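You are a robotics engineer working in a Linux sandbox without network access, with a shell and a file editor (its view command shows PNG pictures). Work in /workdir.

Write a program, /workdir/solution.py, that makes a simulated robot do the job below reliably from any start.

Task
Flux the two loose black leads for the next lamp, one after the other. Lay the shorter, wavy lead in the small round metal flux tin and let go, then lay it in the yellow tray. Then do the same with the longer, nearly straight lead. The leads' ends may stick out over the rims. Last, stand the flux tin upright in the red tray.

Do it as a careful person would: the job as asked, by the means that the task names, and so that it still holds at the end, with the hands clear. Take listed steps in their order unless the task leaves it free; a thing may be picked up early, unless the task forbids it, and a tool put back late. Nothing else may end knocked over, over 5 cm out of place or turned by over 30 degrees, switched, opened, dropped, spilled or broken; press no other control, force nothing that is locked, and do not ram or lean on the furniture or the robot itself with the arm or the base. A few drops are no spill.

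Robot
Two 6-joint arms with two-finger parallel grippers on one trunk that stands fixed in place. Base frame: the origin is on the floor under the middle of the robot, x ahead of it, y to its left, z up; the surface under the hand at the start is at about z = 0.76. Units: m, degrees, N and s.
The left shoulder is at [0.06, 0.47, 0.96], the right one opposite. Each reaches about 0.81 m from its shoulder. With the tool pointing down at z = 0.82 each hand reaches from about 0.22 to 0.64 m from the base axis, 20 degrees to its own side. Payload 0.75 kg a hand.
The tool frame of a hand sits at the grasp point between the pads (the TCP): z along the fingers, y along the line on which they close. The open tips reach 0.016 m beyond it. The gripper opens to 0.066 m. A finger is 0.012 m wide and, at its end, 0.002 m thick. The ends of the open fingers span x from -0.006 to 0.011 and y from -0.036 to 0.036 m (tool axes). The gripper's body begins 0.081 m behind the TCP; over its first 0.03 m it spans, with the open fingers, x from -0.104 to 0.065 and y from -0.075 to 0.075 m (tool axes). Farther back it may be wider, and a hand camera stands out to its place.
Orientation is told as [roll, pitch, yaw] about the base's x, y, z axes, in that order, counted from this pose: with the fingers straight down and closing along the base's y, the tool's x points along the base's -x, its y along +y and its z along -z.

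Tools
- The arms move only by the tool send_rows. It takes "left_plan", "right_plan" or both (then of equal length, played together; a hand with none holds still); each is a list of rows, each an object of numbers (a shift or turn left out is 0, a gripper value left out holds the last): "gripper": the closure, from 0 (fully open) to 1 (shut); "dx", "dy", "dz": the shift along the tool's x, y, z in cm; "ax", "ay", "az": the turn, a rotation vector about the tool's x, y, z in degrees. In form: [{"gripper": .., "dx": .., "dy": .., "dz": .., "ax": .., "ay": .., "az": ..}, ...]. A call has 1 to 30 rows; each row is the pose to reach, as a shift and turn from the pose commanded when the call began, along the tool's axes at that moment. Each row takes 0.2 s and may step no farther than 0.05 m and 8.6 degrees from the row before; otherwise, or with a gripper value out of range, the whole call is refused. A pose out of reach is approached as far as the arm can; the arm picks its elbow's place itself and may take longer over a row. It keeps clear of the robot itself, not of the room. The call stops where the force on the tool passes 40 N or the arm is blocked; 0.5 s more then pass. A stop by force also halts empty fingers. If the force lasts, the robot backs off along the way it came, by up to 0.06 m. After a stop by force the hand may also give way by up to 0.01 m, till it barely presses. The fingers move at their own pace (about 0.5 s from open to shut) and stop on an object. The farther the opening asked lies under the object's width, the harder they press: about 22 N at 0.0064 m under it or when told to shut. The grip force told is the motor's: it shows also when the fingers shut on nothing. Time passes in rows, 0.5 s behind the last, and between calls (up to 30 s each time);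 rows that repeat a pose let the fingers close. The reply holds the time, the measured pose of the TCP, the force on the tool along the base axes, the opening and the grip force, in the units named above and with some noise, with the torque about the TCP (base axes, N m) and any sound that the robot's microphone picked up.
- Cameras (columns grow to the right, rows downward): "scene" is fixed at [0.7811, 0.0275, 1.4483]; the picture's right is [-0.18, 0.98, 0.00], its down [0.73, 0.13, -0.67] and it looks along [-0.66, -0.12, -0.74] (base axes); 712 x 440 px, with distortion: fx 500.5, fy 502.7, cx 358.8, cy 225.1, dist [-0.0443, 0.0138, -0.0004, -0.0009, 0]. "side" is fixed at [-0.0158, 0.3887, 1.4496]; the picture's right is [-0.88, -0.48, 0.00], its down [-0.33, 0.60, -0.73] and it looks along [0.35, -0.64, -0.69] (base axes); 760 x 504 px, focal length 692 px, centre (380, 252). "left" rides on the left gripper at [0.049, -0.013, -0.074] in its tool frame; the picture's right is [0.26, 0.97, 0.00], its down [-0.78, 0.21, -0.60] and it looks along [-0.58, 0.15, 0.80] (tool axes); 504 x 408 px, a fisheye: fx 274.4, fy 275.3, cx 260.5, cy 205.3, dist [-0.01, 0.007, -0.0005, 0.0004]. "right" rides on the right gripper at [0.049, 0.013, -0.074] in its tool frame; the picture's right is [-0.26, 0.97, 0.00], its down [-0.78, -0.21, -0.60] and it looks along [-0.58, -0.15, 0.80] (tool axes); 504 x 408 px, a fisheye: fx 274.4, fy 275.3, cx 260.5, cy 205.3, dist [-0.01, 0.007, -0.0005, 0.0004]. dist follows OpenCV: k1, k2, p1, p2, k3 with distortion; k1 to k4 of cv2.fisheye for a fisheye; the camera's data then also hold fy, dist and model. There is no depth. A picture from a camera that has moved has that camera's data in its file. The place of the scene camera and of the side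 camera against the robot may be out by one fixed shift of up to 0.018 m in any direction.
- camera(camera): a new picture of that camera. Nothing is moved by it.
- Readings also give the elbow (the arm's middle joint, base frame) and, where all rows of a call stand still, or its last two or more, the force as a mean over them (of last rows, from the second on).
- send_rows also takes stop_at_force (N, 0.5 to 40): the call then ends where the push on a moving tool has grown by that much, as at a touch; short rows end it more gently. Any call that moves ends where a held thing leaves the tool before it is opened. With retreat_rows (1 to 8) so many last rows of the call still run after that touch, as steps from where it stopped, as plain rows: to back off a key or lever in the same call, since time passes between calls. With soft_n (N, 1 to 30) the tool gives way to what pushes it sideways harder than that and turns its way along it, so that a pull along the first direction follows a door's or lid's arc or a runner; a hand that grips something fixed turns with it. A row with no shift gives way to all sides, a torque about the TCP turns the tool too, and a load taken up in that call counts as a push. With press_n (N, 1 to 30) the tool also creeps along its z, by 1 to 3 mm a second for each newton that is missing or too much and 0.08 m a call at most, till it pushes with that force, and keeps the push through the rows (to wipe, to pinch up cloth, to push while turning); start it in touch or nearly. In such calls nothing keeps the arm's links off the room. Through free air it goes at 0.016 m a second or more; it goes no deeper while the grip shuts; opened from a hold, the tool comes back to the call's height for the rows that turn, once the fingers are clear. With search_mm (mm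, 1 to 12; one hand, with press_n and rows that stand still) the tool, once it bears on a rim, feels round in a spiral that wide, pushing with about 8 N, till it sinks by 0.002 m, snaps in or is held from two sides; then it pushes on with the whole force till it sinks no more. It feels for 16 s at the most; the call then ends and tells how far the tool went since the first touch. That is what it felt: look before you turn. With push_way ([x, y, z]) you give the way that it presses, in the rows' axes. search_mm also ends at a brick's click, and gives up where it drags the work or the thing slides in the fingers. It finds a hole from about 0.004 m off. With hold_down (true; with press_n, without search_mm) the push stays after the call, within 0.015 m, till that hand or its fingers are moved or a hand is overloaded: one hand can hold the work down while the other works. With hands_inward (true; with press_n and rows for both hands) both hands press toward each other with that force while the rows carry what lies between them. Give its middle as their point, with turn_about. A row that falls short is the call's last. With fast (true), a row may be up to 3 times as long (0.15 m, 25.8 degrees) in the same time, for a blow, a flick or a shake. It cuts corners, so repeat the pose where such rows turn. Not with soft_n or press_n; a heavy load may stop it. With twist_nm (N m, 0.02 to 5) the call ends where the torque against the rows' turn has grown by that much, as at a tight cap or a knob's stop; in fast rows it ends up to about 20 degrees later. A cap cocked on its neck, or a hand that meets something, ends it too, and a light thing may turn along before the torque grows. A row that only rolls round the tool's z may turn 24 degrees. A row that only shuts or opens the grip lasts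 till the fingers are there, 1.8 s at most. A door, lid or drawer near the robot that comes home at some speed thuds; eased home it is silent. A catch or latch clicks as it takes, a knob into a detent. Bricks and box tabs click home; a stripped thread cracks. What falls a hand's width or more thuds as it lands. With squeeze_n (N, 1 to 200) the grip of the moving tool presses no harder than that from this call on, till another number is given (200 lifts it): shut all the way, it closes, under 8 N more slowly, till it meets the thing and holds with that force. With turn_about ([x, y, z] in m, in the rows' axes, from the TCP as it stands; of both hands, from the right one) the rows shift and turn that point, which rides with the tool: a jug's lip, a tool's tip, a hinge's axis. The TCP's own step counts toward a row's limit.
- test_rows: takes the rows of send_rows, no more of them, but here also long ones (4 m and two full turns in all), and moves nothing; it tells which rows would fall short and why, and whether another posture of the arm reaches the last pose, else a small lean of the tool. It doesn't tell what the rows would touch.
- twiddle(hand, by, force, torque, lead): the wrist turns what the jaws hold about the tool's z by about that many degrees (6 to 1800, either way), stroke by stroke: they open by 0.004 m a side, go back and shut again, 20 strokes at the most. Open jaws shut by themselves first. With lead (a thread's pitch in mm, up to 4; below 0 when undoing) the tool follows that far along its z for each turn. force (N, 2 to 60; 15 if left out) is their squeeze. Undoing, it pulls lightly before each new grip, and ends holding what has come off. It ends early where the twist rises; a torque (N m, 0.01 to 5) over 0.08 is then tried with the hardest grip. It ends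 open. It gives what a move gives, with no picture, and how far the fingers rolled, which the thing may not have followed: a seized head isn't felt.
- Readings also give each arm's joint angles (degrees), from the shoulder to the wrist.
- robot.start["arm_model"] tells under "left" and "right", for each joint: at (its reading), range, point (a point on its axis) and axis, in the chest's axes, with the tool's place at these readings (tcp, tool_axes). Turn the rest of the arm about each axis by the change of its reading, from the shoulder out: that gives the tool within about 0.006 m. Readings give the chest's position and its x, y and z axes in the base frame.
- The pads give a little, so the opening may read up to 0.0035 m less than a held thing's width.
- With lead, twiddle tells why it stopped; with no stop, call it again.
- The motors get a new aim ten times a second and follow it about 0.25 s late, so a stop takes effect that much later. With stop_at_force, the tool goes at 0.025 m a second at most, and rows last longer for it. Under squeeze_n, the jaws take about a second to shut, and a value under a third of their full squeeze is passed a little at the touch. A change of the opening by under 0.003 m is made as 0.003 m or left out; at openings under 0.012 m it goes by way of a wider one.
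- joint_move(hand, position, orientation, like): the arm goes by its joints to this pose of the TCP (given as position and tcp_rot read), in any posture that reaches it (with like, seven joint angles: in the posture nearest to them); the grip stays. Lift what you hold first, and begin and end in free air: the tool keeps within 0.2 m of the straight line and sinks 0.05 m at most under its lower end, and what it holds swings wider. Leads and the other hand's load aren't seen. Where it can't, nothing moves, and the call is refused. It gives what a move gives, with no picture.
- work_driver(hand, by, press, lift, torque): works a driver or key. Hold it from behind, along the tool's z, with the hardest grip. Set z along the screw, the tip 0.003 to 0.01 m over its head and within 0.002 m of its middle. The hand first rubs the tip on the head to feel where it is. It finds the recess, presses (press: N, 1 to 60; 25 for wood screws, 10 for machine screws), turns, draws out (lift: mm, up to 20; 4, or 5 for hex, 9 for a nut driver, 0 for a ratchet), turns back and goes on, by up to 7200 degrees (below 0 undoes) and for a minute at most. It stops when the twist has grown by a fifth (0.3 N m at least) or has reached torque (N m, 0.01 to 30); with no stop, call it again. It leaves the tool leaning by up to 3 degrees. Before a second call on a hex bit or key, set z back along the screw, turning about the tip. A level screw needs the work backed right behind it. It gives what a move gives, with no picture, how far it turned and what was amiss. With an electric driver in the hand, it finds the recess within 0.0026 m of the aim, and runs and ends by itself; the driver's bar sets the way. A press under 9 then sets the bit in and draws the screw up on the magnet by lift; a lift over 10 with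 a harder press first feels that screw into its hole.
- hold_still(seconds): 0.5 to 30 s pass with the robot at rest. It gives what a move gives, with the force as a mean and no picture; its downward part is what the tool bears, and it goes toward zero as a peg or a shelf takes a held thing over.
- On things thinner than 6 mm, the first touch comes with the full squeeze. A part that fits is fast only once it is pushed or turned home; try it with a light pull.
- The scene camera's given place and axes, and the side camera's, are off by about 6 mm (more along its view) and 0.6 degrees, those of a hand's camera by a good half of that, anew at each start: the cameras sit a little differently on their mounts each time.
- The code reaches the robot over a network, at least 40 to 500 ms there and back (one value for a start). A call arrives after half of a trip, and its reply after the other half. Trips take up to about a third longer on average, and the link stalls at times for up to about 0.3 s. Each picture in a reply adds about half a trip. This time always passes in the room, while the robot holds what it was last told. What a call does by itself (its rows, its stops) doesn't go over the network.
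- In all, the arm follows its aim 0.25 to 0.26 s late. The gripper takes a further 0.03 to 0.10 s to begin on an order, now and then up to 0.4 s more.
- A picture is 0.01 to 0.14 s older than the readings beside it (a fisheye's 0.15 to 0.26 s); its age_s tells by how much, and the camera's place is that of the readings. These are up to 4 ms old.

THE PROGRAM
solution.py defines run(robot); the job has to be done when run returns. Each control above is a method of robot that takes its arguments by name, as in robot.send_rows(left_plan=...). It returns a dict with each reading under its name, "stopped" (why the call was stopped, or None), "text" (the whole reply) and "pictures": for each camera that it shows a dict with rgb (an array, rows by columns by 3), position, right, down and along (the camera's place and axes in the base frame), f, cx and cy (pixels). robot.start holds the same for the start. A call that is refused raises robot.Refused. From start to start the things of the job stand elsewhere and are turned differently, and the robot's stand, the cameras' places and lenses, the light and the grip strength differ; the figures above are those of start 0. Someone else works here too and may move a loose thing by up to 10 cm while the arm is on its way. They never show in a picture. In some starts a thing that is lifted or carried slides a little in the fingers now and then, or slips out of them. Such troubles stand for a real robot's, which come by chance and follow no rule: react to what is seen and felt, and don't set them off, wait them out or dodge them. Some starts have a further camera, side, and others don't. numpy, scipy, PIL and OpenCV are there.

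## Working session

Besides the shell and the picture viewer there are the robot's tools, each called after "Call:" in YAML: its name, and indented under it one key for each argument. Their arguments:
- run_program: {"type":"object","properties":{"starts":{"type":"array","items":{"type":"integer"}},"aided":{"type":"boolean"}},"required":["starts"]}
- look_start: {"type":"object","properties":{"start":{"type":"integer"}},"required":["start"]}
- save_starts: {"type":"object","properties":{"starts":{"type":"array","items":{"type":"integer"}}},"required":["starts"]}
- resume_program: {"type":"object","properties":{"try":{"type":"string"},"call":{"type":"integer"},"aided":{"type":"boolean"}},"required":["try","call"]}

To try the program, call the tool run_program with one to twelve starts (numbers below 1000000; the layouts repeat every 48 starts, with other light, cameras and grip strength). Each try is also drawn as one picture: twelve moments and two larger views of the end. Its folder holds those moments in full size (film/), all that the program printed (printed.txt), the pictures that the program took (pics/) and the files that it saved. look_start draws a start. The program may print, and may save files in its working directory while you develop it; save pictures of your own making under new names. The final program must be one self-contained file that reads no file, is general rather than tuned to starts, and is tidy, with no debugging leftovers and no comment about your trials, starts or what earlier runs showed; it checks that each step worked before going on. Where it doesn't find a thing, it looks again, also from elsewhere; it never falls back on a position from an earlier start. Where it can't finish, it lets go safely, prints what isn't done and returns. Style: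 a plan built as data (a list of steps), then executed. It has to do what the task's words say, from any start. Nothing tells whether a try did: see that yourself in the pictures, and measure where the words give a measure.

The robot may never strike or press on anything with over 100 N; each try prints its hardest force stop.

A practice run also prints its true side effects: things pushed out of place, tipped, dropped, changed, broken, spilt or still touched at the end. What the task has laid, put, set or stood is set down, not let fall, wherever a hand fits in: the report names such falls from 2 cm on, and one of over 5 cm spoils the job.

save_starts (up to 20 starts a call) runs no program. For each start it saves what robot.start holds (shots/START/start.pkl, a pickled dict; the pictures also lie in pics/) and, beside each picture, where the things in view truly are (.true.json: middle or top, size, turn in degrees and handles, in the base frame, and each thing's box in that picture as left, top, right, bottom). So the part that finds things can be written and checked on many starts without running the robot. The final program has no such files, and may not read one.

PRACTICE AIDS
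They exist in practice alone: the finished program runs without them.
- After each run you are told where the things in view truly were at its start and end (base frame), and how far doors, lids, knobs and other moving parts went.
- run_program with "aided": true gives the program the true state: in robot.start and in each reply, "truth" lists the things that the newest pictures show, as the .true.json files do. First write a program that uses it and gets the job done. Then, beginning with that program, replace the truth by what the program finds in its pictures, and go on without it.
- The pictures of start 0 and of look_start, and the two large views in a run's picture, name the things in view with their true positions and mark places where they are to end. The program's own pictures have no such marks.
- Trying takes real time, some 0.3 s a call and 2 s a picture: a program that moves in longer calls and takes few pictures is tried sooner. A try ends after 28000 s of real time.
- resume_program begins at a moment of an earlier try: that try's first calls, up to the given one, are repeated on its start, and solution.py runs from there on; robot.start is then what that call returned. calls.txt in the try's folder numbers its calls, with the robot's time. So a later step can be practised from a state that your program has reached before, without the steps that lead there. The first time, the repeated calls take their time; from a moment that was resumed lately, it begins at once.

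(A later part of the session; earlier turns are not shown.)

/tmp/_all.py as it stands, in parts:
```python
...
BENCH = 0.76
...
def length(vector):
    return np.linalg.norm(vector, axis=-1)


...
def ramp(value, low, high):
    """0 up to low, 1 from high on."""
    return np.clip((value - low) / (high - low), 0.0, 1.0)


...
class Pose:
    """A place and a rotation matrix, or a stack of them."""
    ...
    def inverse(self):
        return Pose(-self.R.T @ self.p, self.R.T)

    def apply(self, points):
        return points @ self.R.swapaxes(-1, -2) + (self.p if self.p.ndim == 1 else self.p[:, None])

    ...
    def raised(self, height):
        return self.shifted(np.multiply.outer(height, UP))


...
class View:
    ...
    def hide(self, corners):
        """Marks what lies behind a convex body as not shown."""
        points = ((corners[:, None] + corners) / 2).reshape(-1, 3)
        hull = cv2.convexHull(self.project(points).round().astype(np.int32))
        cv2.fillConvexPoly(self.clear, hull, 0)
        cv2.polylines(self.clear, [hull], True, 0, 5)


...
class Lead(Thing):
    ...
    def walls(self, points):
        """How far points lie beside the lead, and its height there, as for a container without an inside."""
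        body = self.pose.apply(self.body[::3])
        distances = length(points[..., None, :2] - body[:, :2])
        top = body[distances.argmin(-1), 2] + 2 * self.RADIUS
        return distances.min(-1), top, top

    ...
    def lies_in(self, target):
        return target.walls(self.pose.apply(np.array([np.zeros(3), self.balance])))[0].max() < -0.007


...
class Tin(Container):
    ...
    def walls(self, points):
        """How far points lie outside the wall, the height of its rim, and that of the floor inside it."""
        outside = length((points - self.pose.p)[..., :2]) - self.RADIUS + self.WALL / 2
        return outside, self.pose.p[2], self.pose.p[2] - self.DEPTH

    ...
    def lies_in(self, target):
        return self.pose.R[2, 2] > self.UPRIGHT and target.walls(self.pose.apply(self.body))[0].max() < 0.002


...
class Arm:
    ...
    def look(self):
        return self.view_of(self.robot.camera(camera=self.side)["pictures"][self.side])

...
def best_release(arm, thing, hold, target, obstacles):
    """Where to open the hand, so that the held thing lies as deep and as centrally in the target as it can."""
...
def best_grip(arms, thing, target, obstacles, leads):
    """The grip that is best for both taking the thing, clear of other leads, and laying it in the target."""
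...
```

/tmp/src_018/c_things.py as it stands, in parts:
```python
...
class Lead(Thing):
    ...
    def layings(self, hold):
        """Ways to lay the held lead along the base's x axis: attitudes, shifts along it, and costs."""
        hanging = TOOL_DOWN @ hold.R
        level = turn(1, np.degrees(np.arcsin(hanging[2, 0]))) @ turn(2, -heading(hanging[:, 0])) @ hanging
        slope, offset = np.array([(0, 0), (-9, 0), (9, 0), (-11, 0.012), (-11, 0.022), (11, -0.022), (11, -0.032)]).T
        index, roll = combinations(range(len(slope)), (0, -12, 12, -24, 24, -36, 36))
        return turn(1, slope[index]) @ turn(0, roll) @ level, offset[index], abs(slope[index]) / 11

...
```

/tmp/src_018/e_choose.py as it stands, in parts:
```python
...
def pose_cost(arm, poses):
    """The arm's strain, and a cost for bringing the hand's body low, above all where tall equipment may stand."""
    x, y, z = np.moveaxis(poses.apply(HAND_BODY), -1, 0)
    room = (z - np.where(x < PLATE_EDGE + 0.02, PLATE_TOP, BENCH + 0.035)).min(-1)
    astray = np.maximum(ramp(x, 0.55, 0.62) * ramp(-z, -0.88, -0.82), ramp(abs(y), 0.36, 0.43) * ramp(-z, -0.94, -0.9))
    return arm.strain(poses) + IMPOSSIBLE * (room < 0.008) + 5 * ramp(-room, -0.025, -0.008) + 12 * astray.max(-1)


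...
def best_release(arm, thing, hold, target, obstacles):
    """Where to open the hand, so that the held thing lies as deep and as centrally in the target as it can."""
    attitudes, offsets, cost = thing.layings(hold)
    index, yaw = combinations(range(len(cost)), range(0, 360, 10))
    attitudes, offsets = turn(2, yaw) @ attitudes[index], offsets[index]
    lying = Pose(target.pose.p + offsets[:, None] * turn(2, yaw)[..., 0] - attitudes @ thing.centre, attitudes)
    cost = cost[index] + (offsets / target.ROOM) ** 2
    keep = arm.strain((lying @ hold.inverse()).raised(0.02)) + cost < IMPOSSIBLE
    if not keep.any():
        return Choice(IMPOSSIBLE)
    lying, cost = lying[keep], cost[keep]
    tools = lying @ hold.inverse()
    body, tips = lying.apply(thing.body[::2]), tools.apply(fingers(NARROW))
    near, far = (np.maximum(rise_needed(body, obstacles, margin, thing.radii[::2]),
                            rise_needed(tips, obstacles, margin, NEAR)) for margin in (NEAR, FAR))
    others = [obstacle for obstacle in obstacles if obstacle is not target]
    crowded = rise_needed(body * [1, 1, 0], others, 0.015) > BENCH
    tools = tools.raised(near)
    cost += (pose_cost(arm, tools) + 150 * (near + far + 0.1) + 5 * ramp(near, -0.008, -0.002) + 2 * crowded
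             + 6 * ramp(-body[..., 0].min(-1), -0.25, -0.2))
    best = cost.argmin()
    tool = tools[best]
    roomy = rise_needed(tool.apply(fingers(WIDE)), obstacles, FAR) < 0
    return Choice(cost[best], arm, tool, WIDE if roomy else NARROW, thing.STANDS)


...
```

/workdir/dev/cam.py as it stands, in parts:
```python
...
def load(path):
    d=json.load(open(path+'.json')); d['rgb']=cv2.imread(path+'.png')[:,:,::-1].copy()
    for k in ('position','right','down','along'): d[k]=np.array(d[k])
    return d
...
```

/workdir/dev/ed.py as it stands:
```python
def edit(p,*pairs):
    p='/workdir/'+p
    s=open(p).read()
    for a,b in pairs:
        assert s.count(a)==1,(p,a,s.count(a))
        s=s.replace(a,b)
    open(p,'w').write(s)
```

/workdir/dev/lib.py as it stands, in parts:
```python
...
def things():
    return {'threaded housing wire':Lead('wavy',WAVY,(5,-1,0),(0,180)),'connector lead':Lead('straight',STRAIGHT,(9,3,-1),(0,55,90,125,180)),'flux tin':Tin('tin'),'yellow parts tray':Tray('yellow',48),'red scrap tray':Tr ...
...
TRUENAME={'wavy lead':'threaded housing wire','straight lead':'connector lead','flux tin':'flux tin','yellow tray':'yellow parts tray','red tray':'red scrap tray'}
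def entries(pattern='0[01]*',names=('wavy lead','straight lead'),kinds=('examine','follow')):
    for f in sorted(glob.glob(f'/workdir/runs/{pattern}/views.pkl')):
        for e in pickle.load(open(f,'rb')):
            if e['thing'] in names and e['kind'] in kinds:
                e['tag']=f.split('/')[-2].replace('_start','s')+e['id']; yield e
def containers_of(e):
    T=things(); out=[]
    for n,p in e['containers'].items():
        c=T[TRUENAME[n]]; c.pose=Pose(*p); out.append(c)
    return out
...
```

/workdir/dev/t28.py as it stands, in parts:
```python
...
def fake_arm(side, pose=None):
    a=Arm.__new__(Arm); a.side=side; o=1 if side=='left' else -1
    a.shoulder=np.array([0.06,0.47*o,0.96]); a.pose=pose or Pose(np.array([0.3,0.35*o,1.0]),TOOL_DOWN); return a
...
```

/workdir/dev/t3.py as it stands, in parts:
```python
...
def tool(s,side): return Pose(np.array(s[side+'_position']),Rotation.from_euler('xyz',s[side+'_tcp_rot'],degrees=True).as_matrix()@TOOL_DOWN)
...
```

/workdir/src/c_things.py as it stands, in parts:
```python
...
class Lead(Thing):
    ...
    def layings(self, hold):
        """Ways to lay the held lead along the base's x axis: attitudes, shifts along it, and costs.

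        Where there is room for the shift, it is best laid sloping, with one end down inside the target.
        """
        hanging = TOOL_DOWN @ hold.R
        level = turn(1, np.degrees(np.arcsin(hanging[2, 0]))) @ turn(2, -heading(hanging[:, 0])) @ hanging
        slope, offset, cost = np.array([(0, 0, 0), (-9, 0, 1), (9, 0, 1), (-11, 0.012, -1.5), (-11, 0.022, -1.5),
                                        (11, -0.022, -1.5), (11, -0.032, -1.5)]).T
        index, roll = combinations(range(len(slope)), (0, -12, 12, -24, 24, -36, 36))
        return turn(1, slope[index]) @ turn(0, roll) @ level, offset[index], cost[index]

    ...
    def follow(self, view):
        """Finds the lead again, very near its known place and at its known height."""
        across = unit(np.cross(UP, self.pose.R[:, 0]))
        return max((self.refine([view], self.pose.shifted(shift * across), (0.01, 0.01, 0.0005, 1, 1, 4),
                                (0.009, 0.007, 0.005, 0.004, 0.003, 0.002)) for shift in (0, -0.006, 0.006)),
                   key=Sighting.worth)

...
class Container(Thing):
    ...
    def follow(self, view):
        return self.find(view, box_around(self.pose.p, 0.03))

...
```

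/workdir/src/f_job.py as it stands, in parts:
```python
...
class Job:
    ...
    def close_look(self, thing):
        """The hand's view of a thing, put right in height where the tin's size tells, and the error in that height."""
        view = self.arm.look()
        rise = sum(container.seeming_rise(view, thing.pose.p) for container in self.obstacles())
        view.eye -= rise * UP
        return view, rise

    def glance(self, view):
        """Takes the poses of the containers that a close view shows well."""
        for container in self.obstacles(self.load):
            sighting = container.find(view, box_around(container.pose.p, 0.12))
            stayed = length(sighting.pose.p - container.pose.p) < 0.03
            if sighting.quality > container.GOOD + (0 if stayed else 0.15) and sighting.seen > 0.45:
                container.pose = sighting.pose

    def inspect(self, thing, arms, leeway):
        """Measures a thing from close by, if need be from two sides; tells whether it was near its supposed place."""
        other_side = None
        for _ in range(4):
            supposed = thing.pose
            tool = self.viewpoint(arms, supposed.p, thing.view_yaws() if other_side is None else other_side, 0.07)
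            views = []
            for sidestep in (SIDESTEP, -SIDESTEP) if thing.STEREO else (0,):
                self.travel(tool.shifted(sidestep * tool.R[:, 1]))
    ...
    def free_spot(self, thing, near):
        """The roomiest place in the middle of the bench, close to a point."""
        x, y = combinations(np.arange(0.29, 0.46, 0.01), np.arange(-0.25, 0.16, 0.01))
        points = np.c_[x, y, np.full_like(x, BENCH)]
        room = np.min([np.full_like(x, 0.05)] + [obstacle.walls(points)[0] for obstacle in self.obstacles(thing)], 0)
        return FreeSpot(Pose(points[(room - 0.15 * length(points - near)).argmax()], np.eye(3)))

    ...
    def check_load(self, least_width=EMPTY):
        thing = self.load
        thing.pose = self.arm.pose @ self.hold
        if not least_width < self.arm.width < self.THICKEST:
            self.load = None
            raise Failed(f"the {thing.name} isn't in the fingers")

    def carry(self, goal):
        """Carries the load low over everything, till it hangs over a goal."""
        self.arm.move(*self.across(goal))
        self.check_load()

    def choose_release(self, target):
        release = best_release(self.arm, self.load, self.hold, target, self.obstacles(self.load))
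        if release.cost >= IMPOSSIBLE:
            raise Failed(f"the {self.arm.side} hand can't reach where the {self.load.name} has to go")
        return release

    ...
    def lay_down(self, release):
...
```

```bash
cd /workdir/dev && python - <<'E'
from ed import edit
edit('src/c_things.py',
('''        """Ways to lay the held lead along the base's x axis: attitudes, shifts along it, and costs.

        Where there is room for the shift, it is best laid sloping, with one end down inside the target.
        """
''','''        """Ways to lay the held lead along the base's x axis: attitudes, shifts along it, and costs."""
'''),
('''        slope, offset, cost = np.array([(0, 0, 0), (-9, 0, 1), (9, 0, 1), (-11, 0.012, -1.5), (-11, 0.022, -1.5),
                                        (11, -0.022, -1.5), (11, -0.032, -1.5)]).T
''','''        slope, offset = np.array([(0, 0), (-9, 0), (9, 0), (-11, 0.012), (-11, 0.022), (11, -0.022), (11, -0.032)]).T
'''),
('''offset[index], cost[index]''','''offset[index], abs(slope[index]) / 11'''))
edit('src/e_choose.py',
('''    tools = tools.raised(near)
    cost += (pose_cost(arm, tools) + 150 * (near + far + 0.1) + 5 * ramp(near, -0.008, -0.002) + 2 * crowded
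             + 6 * ramp(-body[..., 0].min(-1), -0.25, -0.2))
''','''    tools, (nearest, _, lowest) = tools.raised(near), body.min(1).T
    perched = 5 * ramp(near, -0.008, -0.002) + 2.5 * ramp(lowest + near - BENCH, 0.011, 0.017)
    cost += pose_cost(arm, tools) + 150 * (near + far + 0.1) + perched + 2 * crowded + 6 * ramp(-nearest, -0.25, -0.2)
'''))
edit('src/f_job.py',
('''        """Takes the poses of the containers that a close view shows well."""
''','''        """Takes the poses of the containers that a hand's view shows well, and from close by."""
'''),
('''            stayed = length(sighting.pose.p - container.pose.p) < 0.03
            if sighting.quality > container.GOOD + (0 if stayed else 0.15) and sighting.seen > 0.45:
                container.pose = sighting.pose
''','''            stayed = length(sighting.pose.p - container.pose.p) < 0.03
            close = length((sighting.pose.p - view.eye)[:2]) < 0.2
            if close and sighting.quality > container.GOOD + (0 if stayed else 0.15) and sighting.seen > 0.45:
                container.pose = sighting.pose

    def look_past_load(self):
        view = self.arm.look()
        if self.load.STANDS:
            view.hide(self.load.pose.apply(self.load.body))
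        self.glance(view)
        return view
'''),
('''            view = self.arm.look()
            if self.load.STANDS:
                view.hide(self.load.pose.apply(self.load.body))
            self.glance(view)
            sighting = target.follow(view)
''','''            sighting = target.follow(self.look_past_load())
'''),
('''            self.check_load()
            self.lay_down(self.choose_release(self.free_spot(self.load, self.arm.pose.p)))
''','''            self.check_load()
            self.look_past_load()
            self.lay_down(self.choose_release(self.free_spot(self.load, self.arm.pose.p)))
'''))
E
cd /workdir && sh dev/build.sh && awk 'length>120' src/[a-y]_*.py; cat dev/t28.py
```

```text
1490 solution.py
# replay grip choice for leads lying in a container: distance of the fingertips from the walls
from lib import *
class FakeRobot: pass
def fake_arm(side, pose=None):
    a=Arm.__new__(Arm); a.side=side; o=1 if side=='left' else -1
    a.shoulder=np.array([0.06,0.47*o,0.96]); a.pose=pose or Pose(np.array([0.3,0.35*o,1.0]),TOOL_DOWN); return a
def wallgap(points,cs):
    g=np.inf
    for c in cs:
        o,rim,_=c.walls(points); g=np.minimum(g,np.hypot(o,np.maximum(points[...,2]-rim,0)))
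    return g.min(-1)
if __name__=='__main__':
    T=things(); arms=[fake_arm('left'),fake_arm('right')]
    for e in entries(sys.argv[1],kinds=('examine',)):
        if len(sys.argv)>2 and e['tag'] not in sys.argv[2].split(','): continue
        th=T[TRUENAME[e['thing']]]; th.pose=Pose(*e['after']); cs=containers_of(e)
        tin=[c for c in cs if isinstance(c,Tin)]; yel=[c for c in cs if c.name=='yellow']
        if not tin or not yel or not th.lies_in(tin[0]): continue
        g=best_grip(arms,th,yel[0],cs,[])
        if g.arm is None: print(e['tag'],'none'); continue
        tips=g.tool.apply(np.vstack([on_finger(FINGER[:5],s,o) for s in (-1,1) for o in (0,g.opening/2,g.opening)]))
        tip=g.tool.apply(FINGERTIP); loc=th.pose.inverse().apply(tip)
        d=length(th.body-loc); 
        print(e['tag'],th.name,g.arm.side[0],'cost %.1f'%g.cost,'open',g.opening,'gr',int(g.grounded),'r %.0f'%(1000*length((tip-tin[0].pose.p)[:2])),'tipz %.0f'%(tip[2]*1000),'bite %.1f'%(d.min()*1000),'gap %.1f'%(1000*wallgap(tips,cs)),'all %.1f'%(1000*wallgap(g.tool.apply(fingers(g.opening)),cs)),'anchor',(loc*1000).round(0),'lean %.0f'%np.degrees(np.arccos(-g.tool.R[2,2])))
```

```bash
cd /workdir/dev && cat > t33.py <<'E'
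from t28 import *
T=things(); arms=[fake_arm('left'),fake_arm('right')]; done=set()
for e in entries(sys.argv[1],kinds=('follow',)):
    th=T[TRUENAME[e['thing']]]; th.pose=Pose(*e['after']); cs=containers_of(e)
    tin=[c for c in cs if isinstance(c,Tin)][0]; yel=[c for c in cs if c.name=='yellow'][0]
    key=(e['tag'][:6],th.name)
    if not th.lies_in(tin) or key in done: continue
    done.add(key)
    g=best_grip(arms,th,yel,cs,[]); hold=g.tool.inverse()@th.pose
    r=best_release(g.arm,th,hold,yel,cs); P=r.tool@hold; b=P.apply(th.body)
    print(e['tag'],th.name,g.arm.side[0],'cost %.1f rel %.1f'%(g.cost,r.cost),'z %.0f (%.0f..%.0f)'%(P.p[2]*1000-760,b[:,2].min()*1000-760,b[:,2].max()*1000-760),'off %.0f'%(1000*length((P.p-yel.pose.p)[:2])),'slope %.0f'%np.degrees(np.arcsin(P.R[2,0])),'out %.0f'%(1000*yel.walls(b)[0].max()),'lean %.0f'%np.degrees(np.arccos(-r.tool.R[2,2])),flush=True)
E
OMP_NUM_THREADS=1 python t33.py '020_start6*' > /tmp/a.txt & OMP_NUM_THREADS=1 python t33.py '020_start7*' > /tmp/b.txt; wait; cat /tmp/a.txt /tmp/b.txt | sort -k2,2 -s
```

```text
020s65v19 straight l cost 23.1 rel 22.2 z 27 (6..41) off 27 slope -11 out 47 lean 10
020s66v21 straight l cost 24.3 rel 22.2 z 27 (6..41) off 27 slope -11 out 43 lean 11
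020s67v21 straight l cost 26.4 rel 22.7 z 27 (6..41) off 27 slope -11 out 37 lean 11
020s68v20 straight l cost 24.8 rel 23.2 z 26 (5..38) off 18 slope 11 out 25 lean 12
020s69v17 straight r cost 25.8 rel 24.1 z 23 (5..37) off 18 slope 11 out 26 lean 24
020s70v19 straight l cost 18.4 rel 16.4 z 21 (7..40) off 26 slope -11 out 32 lean 12
020s71v18 straight r cost 25.4 rel 23.7 z 25 (6..39) off 27 slope -11 out 46 lean 27
020s72v20 straight l cost 24.9 rel 23.0 z 26 (6..40) off 27 slope -11 out 38 lean 17
020s73v17 straight r cost 32.1 rel 30.9 z 25 (5..40) off 18 slope 11 out 23 lean 35
020s74v20 straight l cost 23.2 rel 21.9 z 27 (6..40) off 27 slope -11 out 33 lean 1
020s75v18 straight l cost 23.7 rel 22.5 z 27 (6..40) off 27 slope -11 out 46 lean 12
020s77v19 straight l cost 23.1 rel 21.8 z 27 (6..40) off 27 slope -11 out 33 lean 0
020s65v10 wavy l cost 17.4 rel 12.4 z 16 (10..30) off 2 slope -9 out -6 lean 5
020s66v11 wavy l cost 15.3 rel 12.8 z 16 (10..30) off 2 slope -9 out -5 lean 9
020s67v10 wavy l cost 18.3 rel 14.6 z 18 (12..32) off 2 slope -9 out -6 lean 14
020s68v10 wavy l cost 19.3 rel 13.6 z 19 (11..33) off 2 slope -9 out -6 lean 0
020s69v09 wavy l cost 22.6 rel 12.7 z 14 (5..28) off 2 slope -9 out -5 lean 6
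020s70v10 wavy l cost 18.8 rel 16.4 z 18 (12..32) off 2 slope -9 out -6 lean 18
020s71v09 wavy r cost 21.1 rel 16.7 z 20 (9..32) off 3 slope -0 out -6 lean 23
020s72v10 wavy l cost 15.0 rel 12.9 z 17 (11..31) off 2 slope -9 out -8 lean 6
020s73v09 wavy r cost 32.0 rel 20.9 z 20 (10..33) off 2 slope -9 out -5 lean 25
020s74v10 wavy l cost 17.8 rel 13.0 z 16 (10..30) off 2 slope -9 out -7 lean 4
020s75v09 wavy l cost 15.0 rel 13.5 z 16 (11..30) off 2 slope -9 out -6 lean 13
020s77v10 wavy l cost 21.1 rel 12.5 z 17 (10..30) off 2 slope -9 out -7 lean 3
```

Call:
run_program:
  starts: [70,73,78,79,80,81,49,51]
  aided: true

```text
start 70: the program ran to its end; ended at 358 s after 199 calls; force stops 0; side effects: none; picture: runs/021_start70/film.png
truly, at the start (base frame, m): threaded housing wire middle [0.369, 0.071, 0.765], turned -54.0 degrees; flux tin middle [0.321, -0.061, 0.771], turned 12.0 degrees; yellow parts tray middle [0.494, 0.034, 0.774], turned 102.0 degrees; connector lead middle [0.31, -0.303, 0.762], turned 178.0 degrees; red scrap tray middle [0.51, -0.26, 0.774], turned 180.0 degrees; board offcut middle [0.331, 0.163, 0.761], turned -124.0 degrees; board offcut middle [0.322, 0.181, 0.761], turned -96.0 degrees; tester switch middle [0.592, -0.31, 0.786], turned to -11.0 degrees (shut -11.0, open 11.0); board offcut middle [0.299, 0.199, 0.761], turned 173.0 degrees; wire stripper handle middle [0.347, 0.261, 0.765], turned to -0.0 degrees (shut 38.0, open 0.0); fan switch middle [0.504, -0.47, 0.776], turned to -11.0 degrees (shut -11.0, open 11.0); board offcut middle [0.323, 0.277, 0.761], turned -176.0 degrees; fan rotor middle [0.55, -0.51, 0.844], turned to 0.1 degrees (shut 0.0, open 360.0); tester clamp arm middle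 [0.724, -0.25, 0.876], turned to 105.0 degrees (shut 0.0, open 105.0); wire stripper middle [0.412, 0.262, 0.764], turned -88.0 degrees; long-nose pliers handle middle [0.49, 0.185, 0.766], turned to 0.0 degrees (shut 14.0, open 0.0)
truly, at the end (base frame, m): threaded housing wire middle [0.487, 0.034, 0.78], turned -97.0 degrees; flux tin middle [0.516, -0.257, 0.775], turned 38.0 degrees; yellow parts tray middle [0.484, 0.036, 0.774], turned 101.0 degrees; connector lead middle [0.472, 0.01, 0.782], turned -102.0 degrees; red scrap tray middle [0.513, -0.26, 0.774], turned 180.0 degrees; led strip middle [0.312, 0.389, 0.764], turned -88.0 degrees; led strip middle [0.302, 0.39, 0.763], turned 94.0 degrees; led strip middle [0.328, 0.402, 0.766], turned -90.0 degrees; soldering iron middle [0.476, 0.5, 0.861], turned 52.0 degrees; led strip middle [0.293, 0.42, 0.761], turned -90.0 degrees; led strip middle [0.337, 0.433, 0.766], turned -90.0 degrees; led strip middle [0.328, 0.428, 0.762], turned -91.0 degrees; board offcut middle [0.323, 0.277, 0.761], turned -176.0 degrees; led strip middle [0.368, 0.419, 0.765], turned 106.0 degrees; led strip middle [0.353, 0.428, 0.763], turned 89.0 degrees; wire stripper handle middle [0.347, 0.261, 0.765], turned to -0.0 degrees (shut 38.0, open 0.0)
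truly, parts that move: tester switch turns from -11 (shut) to 11 (open) degrees: -11 at the start, -11 to -11 on the way, -11 at the end; wire stripper handle turns from 38 (shut) to 0 (open) degrees: -0 at the start, -0 to -0 on the way, -0 at the end; fan switch turns from -11 (shut) to 11 (open) degrees: -11 at the start, -11 to -11 on the way, -11 at the end; fan rotor turns from 0 (shut) to 360 (open) degrees: 0.1 at the start, 0.1 to 0.1 on the way, 0.1 at the end; tester clamp arm turns from 0 (shut) to 105 (open) degrees: 105 at the start, 105 to 105 on the way, 105 at the end; long-nose pliers handle turns from 14 (shut) to 0 (open) degrees: 0 at the start, 0 to 0 on the way, 0 at the end; solder reel turns from 0 (shut) to 360 (open) degrees: -0 at the start, -0 to -0 on the way, -0 at the end
All done.
calls 199 pics 40 t 357.7 real 374

start 73: the program ran to its end; ended at 377 s after 226 calls; force stops 0; side effects: none; picture: runs/021_start73/film.png
truly, at the start (base frame, m): threaded housing wire middle [0.316, 0.087, 0.765], turned -31.0 degrees; flux tin middle [0.292, -0.178, 0.771], turned -92.0 degrees; yellow parts tray middle [0.496, 0.047, 0.774], turned 8.0 degrees; connector lead middle [0.379, -0.272, 0.762], turned 33.0 degrees; red scrap tray middle [0.444, -0.138, 0.774], turned 35.0 degrees; board offcut middle [0.331, 0.163, 0.761], turned -124.0 degrees; board offcut middle [0.322, 0.181, 0.761], turned -96.0 degrees; tester switch middle [0.592, -0.31, 0.786], turned to -11.0 degrees (shut -11.0, open 11.0); board offcut middle [0.299, 0.199, 0.761], turned 173.0 degrees; fan rotor middle [0.55, -0.51, 0.844], turned to 0.1 degrees (shut 0.0, open 360.0); fan switch middle [0.504, -0.47, 0.776], turned to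 -11.0 degrees (shut -11.0, open 11.0); fume extractor fan middle [0.55, -0.51, 0.837], turned -90.0 degrees; tester clamp arm middle [0.724, -0.25, 0.876], turned to 105.0 degrees (shut 0.0, open 105.0); wire stripper handle middle [0.347, 0.261, 0.765], turned to -0.0 degrees (shut 38.0, open 0.0); long-nose pliers middle [0.524, 0.177, 0.766], turned -90.0 degrees; board offcut middle [0.323, 0.277, 0.761], turned -176.0 degrees
truly, at the end (base frame, m): threaded housing wire middle [0.488, 0.048, 0.769], turned -18.0 degrees; flux tin middle [0.447, -0.134, 0.775], turned -95.0 degrees; yellow parts tray middle [0.489, 0.039, 0.774], turned 7.0 degrees; connector lead middle [0.472, 0.048, 0.783], turned 166.0 degrees; red scrap tray middle [0.447, -0.135, 0.774], turned 35.0 degrees; led strip middle [0.312, 0.389, 0.764], turned -88.0 degrees; led strip middle [0.302, 0.39, 0.763], turned 94.0 degrees; led strip middle [0.328, 0.402, 0.766], turned -90.0 degrees; soldering iron middle [0.476, 0.5, 0.861], turned 52.0 degrees; led strip middle [0.293, 0.42, 0.761], turned -90.0 degrees; led strip middle [0.337, 0.433, 0.766], turned -90.0 degrees; led strip middle [0.328, 0.428, 0.762], turned -91.0 degrees; led strip middle [0.368, 0.419, 0.765], turned 106.0 degrees; led strip middle [0.353, 0.428, 0.763], turned 89.0 degrees; board offcut middle [0.323, 0.277, 0.761], turned -176.0 degrees; led strip middle [0.366, 0.431, 0.761], turned -90.0 degrees
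truly, parts that move: tester switch turns from -11 (shut) to 11 (open) degrees: -11 at the start, -11 to -11 on the way, -11 at the end; fan rotor turns from 0 (shut) to 360 (open) degrees: 0.1 at the start, 0.1 to 0.1 on the way, 0.1 at the end; fan switch turns from -11 (shut) to 11 (open) degrees: -11 at the start, -11 to -11 on the way, -11 at the end; tester clamp arm turns from 0 (shut) to 105 (open) degrees: 105 at the start, 105 to 105 on the way, 105 at the end; wire stripper handle turns from 38 (shut) to 0 (open) degrees: -0 at the start, -0 to -0 on the way, -0 at the end; long-nose pliers handle turns from 14 (shut) to 0 (open) degrees: 0 at the start, 0 to 0 on the way, 0 at the end; solder reel turns from 0 (shut) to 360 (open) degrees: -0 at the start, -0 to -0 on the way, -0 at the end
Taking the flux tin into the red tray: the right arm was stopped: stopped in row 5 (right hand): the held thing left the tool; the commanded pose is now the measured one.
While letting go: the flux tin isn't in the fingers.
Taking the flux tin into the red tray: the flux tin isn't where it was.
All done.
calls 226 pics 47 t 376.9 real 413

start 78: the program ran to its end; ended at 435 s after 209 calls; force stops 0; side effects: none; picture: runs/021_start78/film.png
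truly, at the start (base frame, m): threaded housing wire middle [0.27, 0.144, 0.765], turned -32.0 degrees; flux tin middle [0.234, -0.079, 0.771], turned -87.0 degrees; yellow parts tray middle [0.441, 0.089, 0.774], turned 94.0 degrees; connector lead middle [0.295, -0.211, 0.762], turned -43.0 degrees; red scrap tray middle [0.46, -0.08, 0.774], turned -90.0 degrees; board offcut middle [0.281, 0.213, 0.761], turned -124.0 degrees; board offcut middle [0.272, 0.231, 0.761], turned -96.0 degrees; insulation scrap middle [0.292, 0.262, 0.761], turned -122.0 degrees; board offcut middle [0.249, 0.249, 0.761], turned 173.0 degrees; long-nose pliers middle [0.474, 0.227, 0.766], turned -90.0 degrees; long-nose pliers handle middle [0.44, 0.235, 0.766], turned to 0.0 degrees (shut 14.0, open 0.0); insulation scrap middle [0.252, 0.277, 0.761], turned -144.0 degrees; bag of black screws middle [0.424, 0.285, 0.773]; wire stripper middle [0.362, 0.312, 0.764], turned -88.0 degrees; wire stripper handle middle [0.297, 0.311, 0.765], turned to -0.0 degrees (shut 38.0, open 0.0); board offcut middle [0.273, 0.327, 0.761], turned -176.0 degrees
truly, at the end (base frame, m): threaded housing wire middle [0.431, 0.09, 0.772], turned -72.0 degrees; flux tin middle [0.461, -0.083, 0.775], turned -124.0 degrees; yellow parts tray middle [0.441, 0.089, 0.774], turned 94.0 degrees; connector lead middle [0.453, 0.107, 0.785], turned -103.0 degrees; red scrap tray middle [0.461, -0.079, 0.774], turned -90.0 degrees; wire stripper handle middle [0.297, 0.311, 0.765], turned to -0.0 degrees (shut 38.0, open 0.0); board offcut middle [0.273, 0.327, 0.761], turned -176.0 degrees; wire stripper middle [0.362, 0.312, 0.764], turned -88.0 degrees; insulation scrap middle [0.292, 0.262, 0.761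], turned -122.0 degrees; led strip middle [0.262, 0.439, 0.764], turned -88.0 degrees; led strip middle [0.278, 0.452, 0.766], turned -90.0 degrees; led strip middle [0.252, 0.44, 0.763], turned 94.0 degrees; board offcut middle [0.249, 0.249, 0.761], turned 173.0 degrees; board offcut middle [0.272, 0.231, 0.761], turned -96.0 degrees; bag of black screws middle [0.424, 0.285, 0.773]; led strip middle [0.287, 0.483, 0.766], turned -90.0 degrees
truly, parts that move: long-nose pliers handle turns from 14 (shut) to 0 (open) degrees: 0 at the start, 0 to 0 on the way, 0 at the end; wire stripper handle turns from 38 (shut) to 0 (open) degrees: -0 at the start, -0 to -0 on the way, -0 at the end; solder reel turns from 0 (shut) to 360 (open) degrees: -0 at the start, -0 to -0 on the way, -0 at the end; tester switch turns from -11 (shut) to 11 (open) degrees: -11 at the start, -11 to -11 on the way, -11 at the end; fan rotor turns from 0 (shut) to 360 (open) degrees: 0.1 at the start, 0.1 to 0.1 on the way, 0.1 at the end; fan switch turns from -11 (shut) to 11 (open) degrees: -11 at the start, -11 to -11 on the way, -11 at the end; tester clamp arm turns from 0 (shut) to 105 (open) degrees: 105 at the start, 105 to 105 on the way, 105 at the end
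All done.
calls 209 pics 40 t 434.9 real 415

start 79: the program ran to its end; ended at 297 s after 186 calls; force stops 0; side effects: none; picture: runs/021_start79/film.png
truly, at the start (base frame, m): threaded housing wire middle [0.26, 0.009, 0.765], turned 80.0 degrees; flux tin middle [0.281, -0.115, 0.771], turned 61.0 degrees; yellow parts tray middle [0.362, 0.085, 0.774], turned 74.0 degrees; connector lead middle [0.339, -0.249, 0.762], turned 136.0 degrees; red scrap tray middle [0.46, -0.08, 0.774], turned -90.0 degrees; board offcut middle [0.281, 0.213, 0.761], turned -124.0 degrees; board offcut middle [0.272, 0.231, 0.761], turned -96.0 degrees; long-nose pliers middle [0.474, 0.227, 0.766], turned -90.0 degrees; long-nose pliers handle middle [0.44, 0.235, 0.766], turned to 0.0 degrees (shut 14.0, open 0.0); insulation scrap middle [0.292, 0.262, 0.761], turned -122.0 degrees; board offcut middle [0.249, 0.249, 0.761], turned 173.0 degrees; bag of black screws middle [0.424, 0.285, 0.773]; insulation scrap middle [0.252, 0.277, 0.761], turned -144.0 degrees; wire stripper middle [0.362, 0.312, 0.764], turned -88.0 degrees; wire stripper handle middle [0.297, 0.311, 0.765], turned to -0.0 degrees (shut 38.0, open 0.0); board offcut middle [0.273, 0.327, 0.761], turned -176.0 degrees
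truly, at the end (base frame, m): threaded housing wire middle [0.359, 0.077, 0.769], turned 47.0 degrees; flux tin middle [0.461, -0.077, 0.775], turned 45.0 degrees; yellow parts tray middle [0.366, 0.075, 0.774], turned 74.0 degrees; connector lead middle [0.371, 0.049, 0.78], turned 114.0 degrees; red scrap tray middle [0.461, -0.078, 0.774], turned -90.0 degrees; wire stripper handle middle [0.297, 0.311, 0.765], turned to -0.0 degrees (shut 38.0, open 0.0); insulation scrap middle [0.278, 0.354, 0.761], turned -70.0 degrees; board offcut middle [0.273, 0.327, 0.761], turned -176.0 degrees; insulation scrap middle [0.266, 0.333, 0.761], turned -170.0 degrees; insulation scrap middle [0.259, 0.362, 0.761], turned -107.0 degrees; wire stripper middle [0.362, 0.312, 0.764], turned -88.0 degrees; soldering iron middle [0.426, 0.55, 0.861], turned 52.0 degrees; insulation scrap middle [0.292, 0.262, 0.761], turned -122.0 degrees; led strip middle [0.262, 0.439, 0.764], turned -88.0 degrees; led strip middle [0.278, 0.452, 0.766], turned -90.0 degrees; led strip middle [0.252, 0.44, 0.763], turned 94.0 degrees
truly, parts that move: long-nose pliers handle turns from 14 (shut) to 0 (open) degrees: 0 at the start, 0 to 0 on the way, 0 at the end; wire stripper handle turns from 38 (shut) to 0 (open) degrees: -0 at the start, -0 to -0 on the way, -0 at the end; solder reel turns from 0 (shut) to 360 (open) degrees: -0 at the start, -0 to -0 on the way, -0 at the end; tester switch turns from -11 (shut) to 11 (open) degrees: -11 at the start, -11 to -11 on the way, -11 at the end; fan switch turns from -11 (shut) to 11 (open) degrees: -11 at the start, -11 to -11 on the way, -11 at the end; tester clamp arm turns from 0 (shut) to 105 (open) degrees: 105 at the start, 105 to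 105 on the way, 105 at the end
All done.
calls 186 pics 35 t 297.0 real 340

start 80: the program ran to its end; ended at 311 s after 187 calls; force stops 0; side effects: none; picture: runs/021_start80/film.png
truly, at the start (base frame, m): threaded housing wire middle [0.255, 0.094, 0.765], turned -42.0 degrees; flux tin middle [0.328, -0.166, 0.771], turned -56.0 degrees; yellow parts tray middle [0.417, 0.082, 0.774], turned 98.0 degrees; connector lead middle [0.296, -0.26, 0.762], turned -155.0 degrees; red scrap tray middle [0.46, -0.08, 0.774], turned -90.0 degrees; fan rotor middle [0.5, -0.46, 0.844], turned to 0.1 degrees (shut 0.0, open 360.0); fume extractor fan middle [0.5, -0.46, 0.837], turned -90.0 degrees; fan switch middle [0.454, -0.42, 0.776], turned to -11.0 degrees (shut -11.0, open 11.0); tester switch middle [0.542, -0.26, 0.786], turned to -11.0 degrees (shut -11.0, open 11.0); board offcut middle [0.281, 0.213, 0.761], turned -124.0 degrees; long-nose pliers middle [0.474, 0.227, 0.766], turned -90.0 degrees; board offcut middle [0.272, 0.231, 0.761], turned -96.0 degrees; tester clamp arm middle [0.674, -0.2, 0.876], turned to 105.0 degrees (shut 0.0, open 105.0); long-nose pliers handle middle [0.44, 0.235, 0.766], turned to 0.0 degrees (shut 14.0, open 0.0); insulation scrap middle [0.292, 0.262, 0.761], turned -122.0 degrees; board offcut middle [0.249, 0.249, 0.761], turned 173.0 degrees
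truly, at the end (base frame, m): threaded housing wire middle [0.415, 0.064, 0.778], turned 58.0 degrees; flux tin middle [0.461, -0.081, 0.775], turned -59.0 degrees; yellow parts tray middle [0.415, 0.079, 0.774], turned 98.0 degrees; connector lead middle [0.43, 0.06, 0.784], turned 150.0 degrees; red scrap tray middle [0.461, -0.079, 0.774], turned -90.0 degrees; wire stripper handle middle [0.297, 0.311, 0.765], turned to -0.0 degrees (shut 38.0, open 0.0); board offcut middle [0.273, 0.327, 0.761], turned -176.0 degrees; soldering iron middle [0.426, 0.55, 0.861], turned 52.0 degrees; wire stripper middle [0.362, 0.312, 0.764], turned -88.0 degrees; led strip middle [0.261, 0.439, 0.764], turned -88.0 degrees; insulation scrap middle [0.292, 0.262, 0.761], turned -122.0 degrees; led strip middle [0.278, 0.452, 0.766], turned -90.0 degrees; led strip middle [0.252, 0.44, 0.763], turned 94.0 degrees; led strip middle [0.318, 0.469, 0.765], turned 106.0 degrees; board offcut middle [0.249, 0.249, 0.761], turned 173.0 degrees; bag of black screws middle [0.424, 0.285, 0.773]
truly, parts that move: fan rotor turns from 0 (shut) to 360 (open) degrees: 0.1 at the start, 0.1 to 0.1 on the way, 0.1 at the end; fan switch turns from -11 (shut) to 11 (open) degrees: -11 at the start, -11 to -11 on the way, -11 at the end; tester switch turns from -11 (shut) to 11 (open) degrees: -11 at the start, -11 to -11 on the way, -11 at the end; tester clamp arm turns from 0 (shut) to 105 (open) degrees: 105 at the start, 105 to 105 on the way, 105 at the end; long-nose pliers handle turns from 14 (shut) to 0 (open) degrees: 0 at the start, 0 to 0 on the way, 0 at the end; wire stripper handle turns from 38 (shut) to 0 (open) degrees: -0 at the start, -0 to -0 on the way, -0 at the end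; solder reel turns from 0 (shut) to 360 (open) degrees: -0 at the start, -0 to -0 on the way, -0 at the end
All done.
calls 187 pics 35 t 310.6 real 336

start 81: the program ran to its end; ended at 353 s after 204 calls; force stops 0; side effects: none; picture: runs/021_start81/film.png
truly, at the start (base frame, m): threaded housing wire middle [0.214, 0.178, 0.765], turned 82.0 degrees; flux tin middle [0.278, -0.081, 0.771], turned 50.0 degrees; yellow parts tray middle [0.39, 0.072, 0.774], turned -172.0 degrees; connector lead middle [0.27, -0.197, 0.762], turned 50.0 degrees; red scrap tray middle [0.46, -0.08, 0.774], turned -90.0 degrees; tester switch middle [0.542, -0.26, 0.786], turned to -11.0 degrees (shut -11.0, open 11.0); board offcut middle [0.281, 0.213, 0.761], turned -124.0 degrees; board offcut middle [0.272, 0.231, 0.761], turned -96.0 degrees; board offcut middle [0.249, 0.249, 0.761], turned 173.0 degrees; insulation scrap middle [0.292, 0.262, 0.761], turned -122.0 degrees; insulation scrap middle [0.252, 0.277, 0.761], turned -144.0 degrees; solder reel middle [0.63, -0.03, 0.808], turned to -0.0 degrees (shut 0.0, open 360.0); tester clamp arm middle [0.674, -0.2, 0.876], turned to 105.0 degrees (shut 0.0, open 105.0); long-nose pliers middle [0.474, 0.227, 0.766], turned -90.0 degrees; wire stripper handle middle [0.297, 0.311, 0.765], turned to -0.0 degrees (shut 38.0, open 0.0); long-nose pliers handle middle [0.44, 0.235, 0.766], turned to 0.0 degrees (shut 14.0, open 0.0)
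truly, at the end (base frame, m): threaded housing wire middle [0.398, 0.077, 0.781], turned 163.0 degrees; flux tin middle [0.462, -0.084, 0.775], turned 19.0 degrees; yellow parts tray middle [0.39, 0.072, 0.774], turned -172.0 degrees; connector lead middle [0.401, 0.09, 0.779], turned 64.0 degrees; red scrap tray middle [0.462, -0.079, 0.774], turned -90.0 degrees; wire stripper handle middle [0.297, 0.311, 0.765], turned to -0.0 degrees (shut 38.0, open 0.0); board offcut middle [0.273, 0.327, 0.761], turned -176.0 degrees; wire stripper middle [0.362, 0.312, 0.764], turned -88.0 degrees; insulation scrap middle [0.292, 0.262, 0.761], turned -122.0 degrees; led strip middle [0.262, 0.439, 0.764], turned -88.0 degrees; led strip middle [0.278, 0.452, 0.766], turned -90.0 degrees; soldering iron middle [0.426, 0.55, 0.861], turned 52.0 degrees; led strip middle [0.252, 0.44, 0.763], turned 94.0 degrees; board offcut middle [0.249, 0.249, 0.761], turned 173.0 degrees; led strip middle [0.319, 0.469, 0.765], turned 106.0 degrees; board offcut middle [0.272, 0.231, 0.761], turned -96.0 degrees
truly, parts that move: tester switch turns from -11 (shut) to 11 (open) degrees: -11 at the start, -11 to -11 on the way, -11 at the end; solder reel turns from 0 (shut) to 360 (open) degrees: -0 at the start, -0 to -0 on the way, -0 at the end; tester clamp arm turns from 0 (shut) to 105 (open) degrees: 105 at the start, 105 to 105 on the way, 105 at the end; wire stripper handle turns from 38 (shut) to 0 (open) degrees: -0 at the start, -0 to -0 on the way, -0 at the end; long-nose pliers handle turns from 14 (shut) to 0 (open) degrees: 0 at the start, 0 to 0 on the way, 0 at the end; fan rotor turns from 0 (shut) to 360 (open) degrees: 0.1 at the start, 0.1 to 0.1 on the way,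 0.1 at the end; fan switch turns from -11 (shut) to 11 (open) degrees: -11 at the start, -11 to -11 on the way, -11 at the end
All done.
calls 204 pics 41 t 352.5 real 368

start 49: the program ran to its end; ended at 467 s after 258 calls; force stops 0; side effects: none; picture: runs/021_start49/film.png
truly, at the start (base frame, m): threaded housing wire middle [0.233, 0.06, 0.765], turned -51.0 degrees; flux tin middle [0.258, -0.104, 0.771], turned -27.0 degrees; yellow parts tray middle [0.357, 0.026, 0.774], turned -91.0 degrees; connector lead middle [0.331, -0.343, 0.762], turned 94.0 degrees; red scrap tray middle [0.46, -0.13, 0.774], turned -90.0 degrees; board offcut middle [0.281, 0.163, 0.761], turned -124.0 degrees; board offcut middle [0.272, 0.181, 0.761], turned -96.0 degrees; tester switch middle [0.542, -0.31, 0.786], turned to -11.0 degrees (shut -11.0, open 11.0); fan rotor middle [0.5, -0.51, 0.844], turned to 0.1 degrees (shut 0.0, open 360.0); board offcut middle [0.249, 0.199, 0.761], turned 173.0 degrees; fan switch middle [0.454, -0.47, 0.776], turned to -11.0 degrees (shut -11.0, open 11.0); fume extractor fan middle [0.5, -0.51, 0.837], turned -90.0 degrees; long-nose pliers middle [0.474, 0.177, 0.766], turned -90.0 degrees; long-nose pliers handle middle [0.44, 0.185, 0.766], turned to 0.0 degrees (shut 14.0, open 0.0); wire stripper handle middle [0.297, 0.261, 0.765], turned to -0.0 degrees (shut 38.0, open 0.0); wire stripper middle [0.362, 0.262, 0.764], turned -88.0 degrees
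truly, at the end (base frame, m): threaded housing wire middle [0.36, 0.022, 0.779], turned 65.0 degrees; flux tin middle [0.454, -0.127, 0.775], turned -82.0 degrees; yellow parts tray middle [0.357, 0.027, 0.774], turned -91.0 degrees; connector lead middle [0.346, 0.004, 0.781], turned 88.0 degrees; red scrap tray middle [0.46, -0.128, 0.774], turned -90.0 degrees; soldering iron middle [0.426, 0.5, 0.861], turned 52.0 degrees; led strip middle [0.278, 0.402, 0.766], turned -90.0 degrees; led strip middle [0.262, 0.389, 0.764], turned -88.0 degrees; led strip middle [0.252, 0.39, 0.763], turned 94.0 degrees; led strip middle [0.318, 0.419, 0.765], turned 106.0 degrees; led strip middle [0.287, 0.433, 0.766], turned -90.0 degrees; led strip middle [0.303, 0.428, 0.763], turned 89.0 degrees; led strip middle [0.278, 0.428, 0.762], turned -91.0 degrees; board offcut middle [0.273, 0.277, 0.761], turned -176.0 degrees; led strip middle [0.316, 0.431, 0.761], turned -90.0 degrees; led strip middle [0.327, 0.434, 0.763], turned -92.0 degrees
truly, parts that move: tester switch turns from -11 (shut) to 11 (open) degrees: -11 at the start, -11 to -11 on the way, -11 at the end; fan rotor turns from 0 (shut) to 360 (open) degrees: 0.1 at the start, 0.1 to 0.1 on the way, 0.1 at the end; fan switch turns from -11 (shut) to 11 (open) degrees: -11 at the start, -11 to -11 on the way, -11 at the end; long-nose pliers handle turns from 14 (shut) to 0 (open) degrees: 0 at the start, 0 to 0 on the way, 0 at the end; wire stripper handle turns from 38 (shut) to 0 (open) degrees: -0 at the start, -0 to -0 on the way, -0 at the end; solder reel turns from 0 (shut) to 360 (open) degrees: -0 at the start, -0 to -0 on the way, -0 at the end; tester clamp arm turns from 0 (shut) to 105 (open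) degrees: 105 at the start, 105 to 105 on the way, 105 at the end
Taking the wavy lead into the yellow tray: the wavy lead isn't in the fingers.
Taking the wavy lead into the yellow tray: the wavy lead isn't in the fingers.
Taking the straight lead into the yellow tray: the straight lead isn't in the fingers.
All done.
calls 258 pics 54 t 466.8 real 473

start 51: the program ran to its end; ended at 359 s after 187 calls; force stops 0; side effects: none; picture: runs/021_start51/film.png
truly, at the start (base frame, m): threaded housing wire middle [0.292, -0.057, 0.764], turned 144.0 degrees; flux tin middle [0.402, -0.116, 0.771], turned 105.0 degrees; yellow parts tray middle [0.446, 0.054, 0.774], turned 172.0 degrees; connector lead middle [0.455, -0.305, 0.762], turned -127.0 degrees; red scrap tray middle [0.51, -0.13, 0.774], turned -90.0 degrees; board offcut middle [0.331, 0.163, 0.761], turned -124.0 degrees; board offcut middle [0.322, 0.181, 0.761], turned -96.0 degrees; board offcut middle [0.299, 0.199, 0.761], turned 173.0 degrees; insulation scrap middle [0.302, 0.227, 0.761], turned -144.0 degrees; wire stripper handle middle [0.347, 0.261, 0.765], turned to -0.0 degrees (shut 38.0, open 0.0); insulation scrap middle [0.295, 0.27, 0.761], turned -178.0 degrees; board offcut middle [0.323, 0.277, 0.761], turned -176.0 degrees; insulation scrap middle [0.316, 0.283, 0.761], turned -170.0 degrees; long-nose pliers middle [0.524, 0.177, 0.766], turned -90.0 degrees; long-nose pliers handle middle [0.49, 0.185, 0.766], turned to 0.0 degrees (shut 14.0, open 0.0); wire stripper middle [0.412, 0.262, 0.764], turned -88.0 degrees
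truly, at the end (base frame, m): threaded housing wire middle [0.44, 0.056, 0.769], turned 31.0 degrees; flux tin middle [0.508, -0.13, 0.775], turned 111.0 degrees; yellow parts tray middle [0.446, 0.054, 0.774], turned 172.0 degrees; connector lead middle [0.426, 0.069, 0.783], turned -16.0 degrees; red scrap tray middle [0.512, -0.129, 0.774], turned -90.0 degrees; led strip middle [0.312, 0.389, 0.764], turned -88.0 degrees; led strip middle [0.302, 0.39, 0.763], turned 94.0 degrees; led strip middle [0.328, 0.402, 0.766], turned -90.0 degrees; soldering iron middle [0.476, 0.5, 0.861], turned 52.0 degrees; led strip middle [0.293, 0.42, 0.761], turned -90.0 degrees; led strip middle [0.337, 0.433, 0.766], turned -90.0 degrees; led strip middle [0.328, 0.428, 0.762], turned -91.0 degrees; board offcut middle [0.323, 0.277, 0.761], turned -176.0 degrees; led strip middle [0.368, 0.419, 0.765], turned 106.0 degrees; led strip middle [0.353, 0.428, 0.763], turned 89.0 degrees; wire stripper handle middle [0.347, 0.261, 0.765], turned to -0.0 degrees (shut 38.0, open 0.0)
truly, parts that move: wire stripper handle turns from 38 (shut) to 0 (open) degrees: -0 at the start, -0 to -0 on the way, -0 at the end; long-nose pliers handle turns from 14 (shut) to 0 (open) degrees: 0 at the start, 0 to 0 on the way, 0 at the end; solder reel turns from 0 (shut) to 360 (open) degrees: -0 at the start, -0 to -0 on the way, -0 at the end; tester switch turns from -11 (shut) to 11 (open) degrees: -11 at the start, -11 to -11 on the way, -11 at the end; fan switch turns from -11 (shut) to 11 (open) degrees: -11 at the start, -11 to -11 on the way, -11 at the end; fan rotor turns from 0 (shut) to 360 (open) degrees: 0.1 at the start, 0.1 to 0.1 on the way, 0.1 at the end; tester clamp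 arm turns from 0 (shut) to 105 (open) degrees: 105 at the start, 105 to 105 on the way, 105 at the end
All done.
calls 187 pics 35 t 359.1 real 360
```

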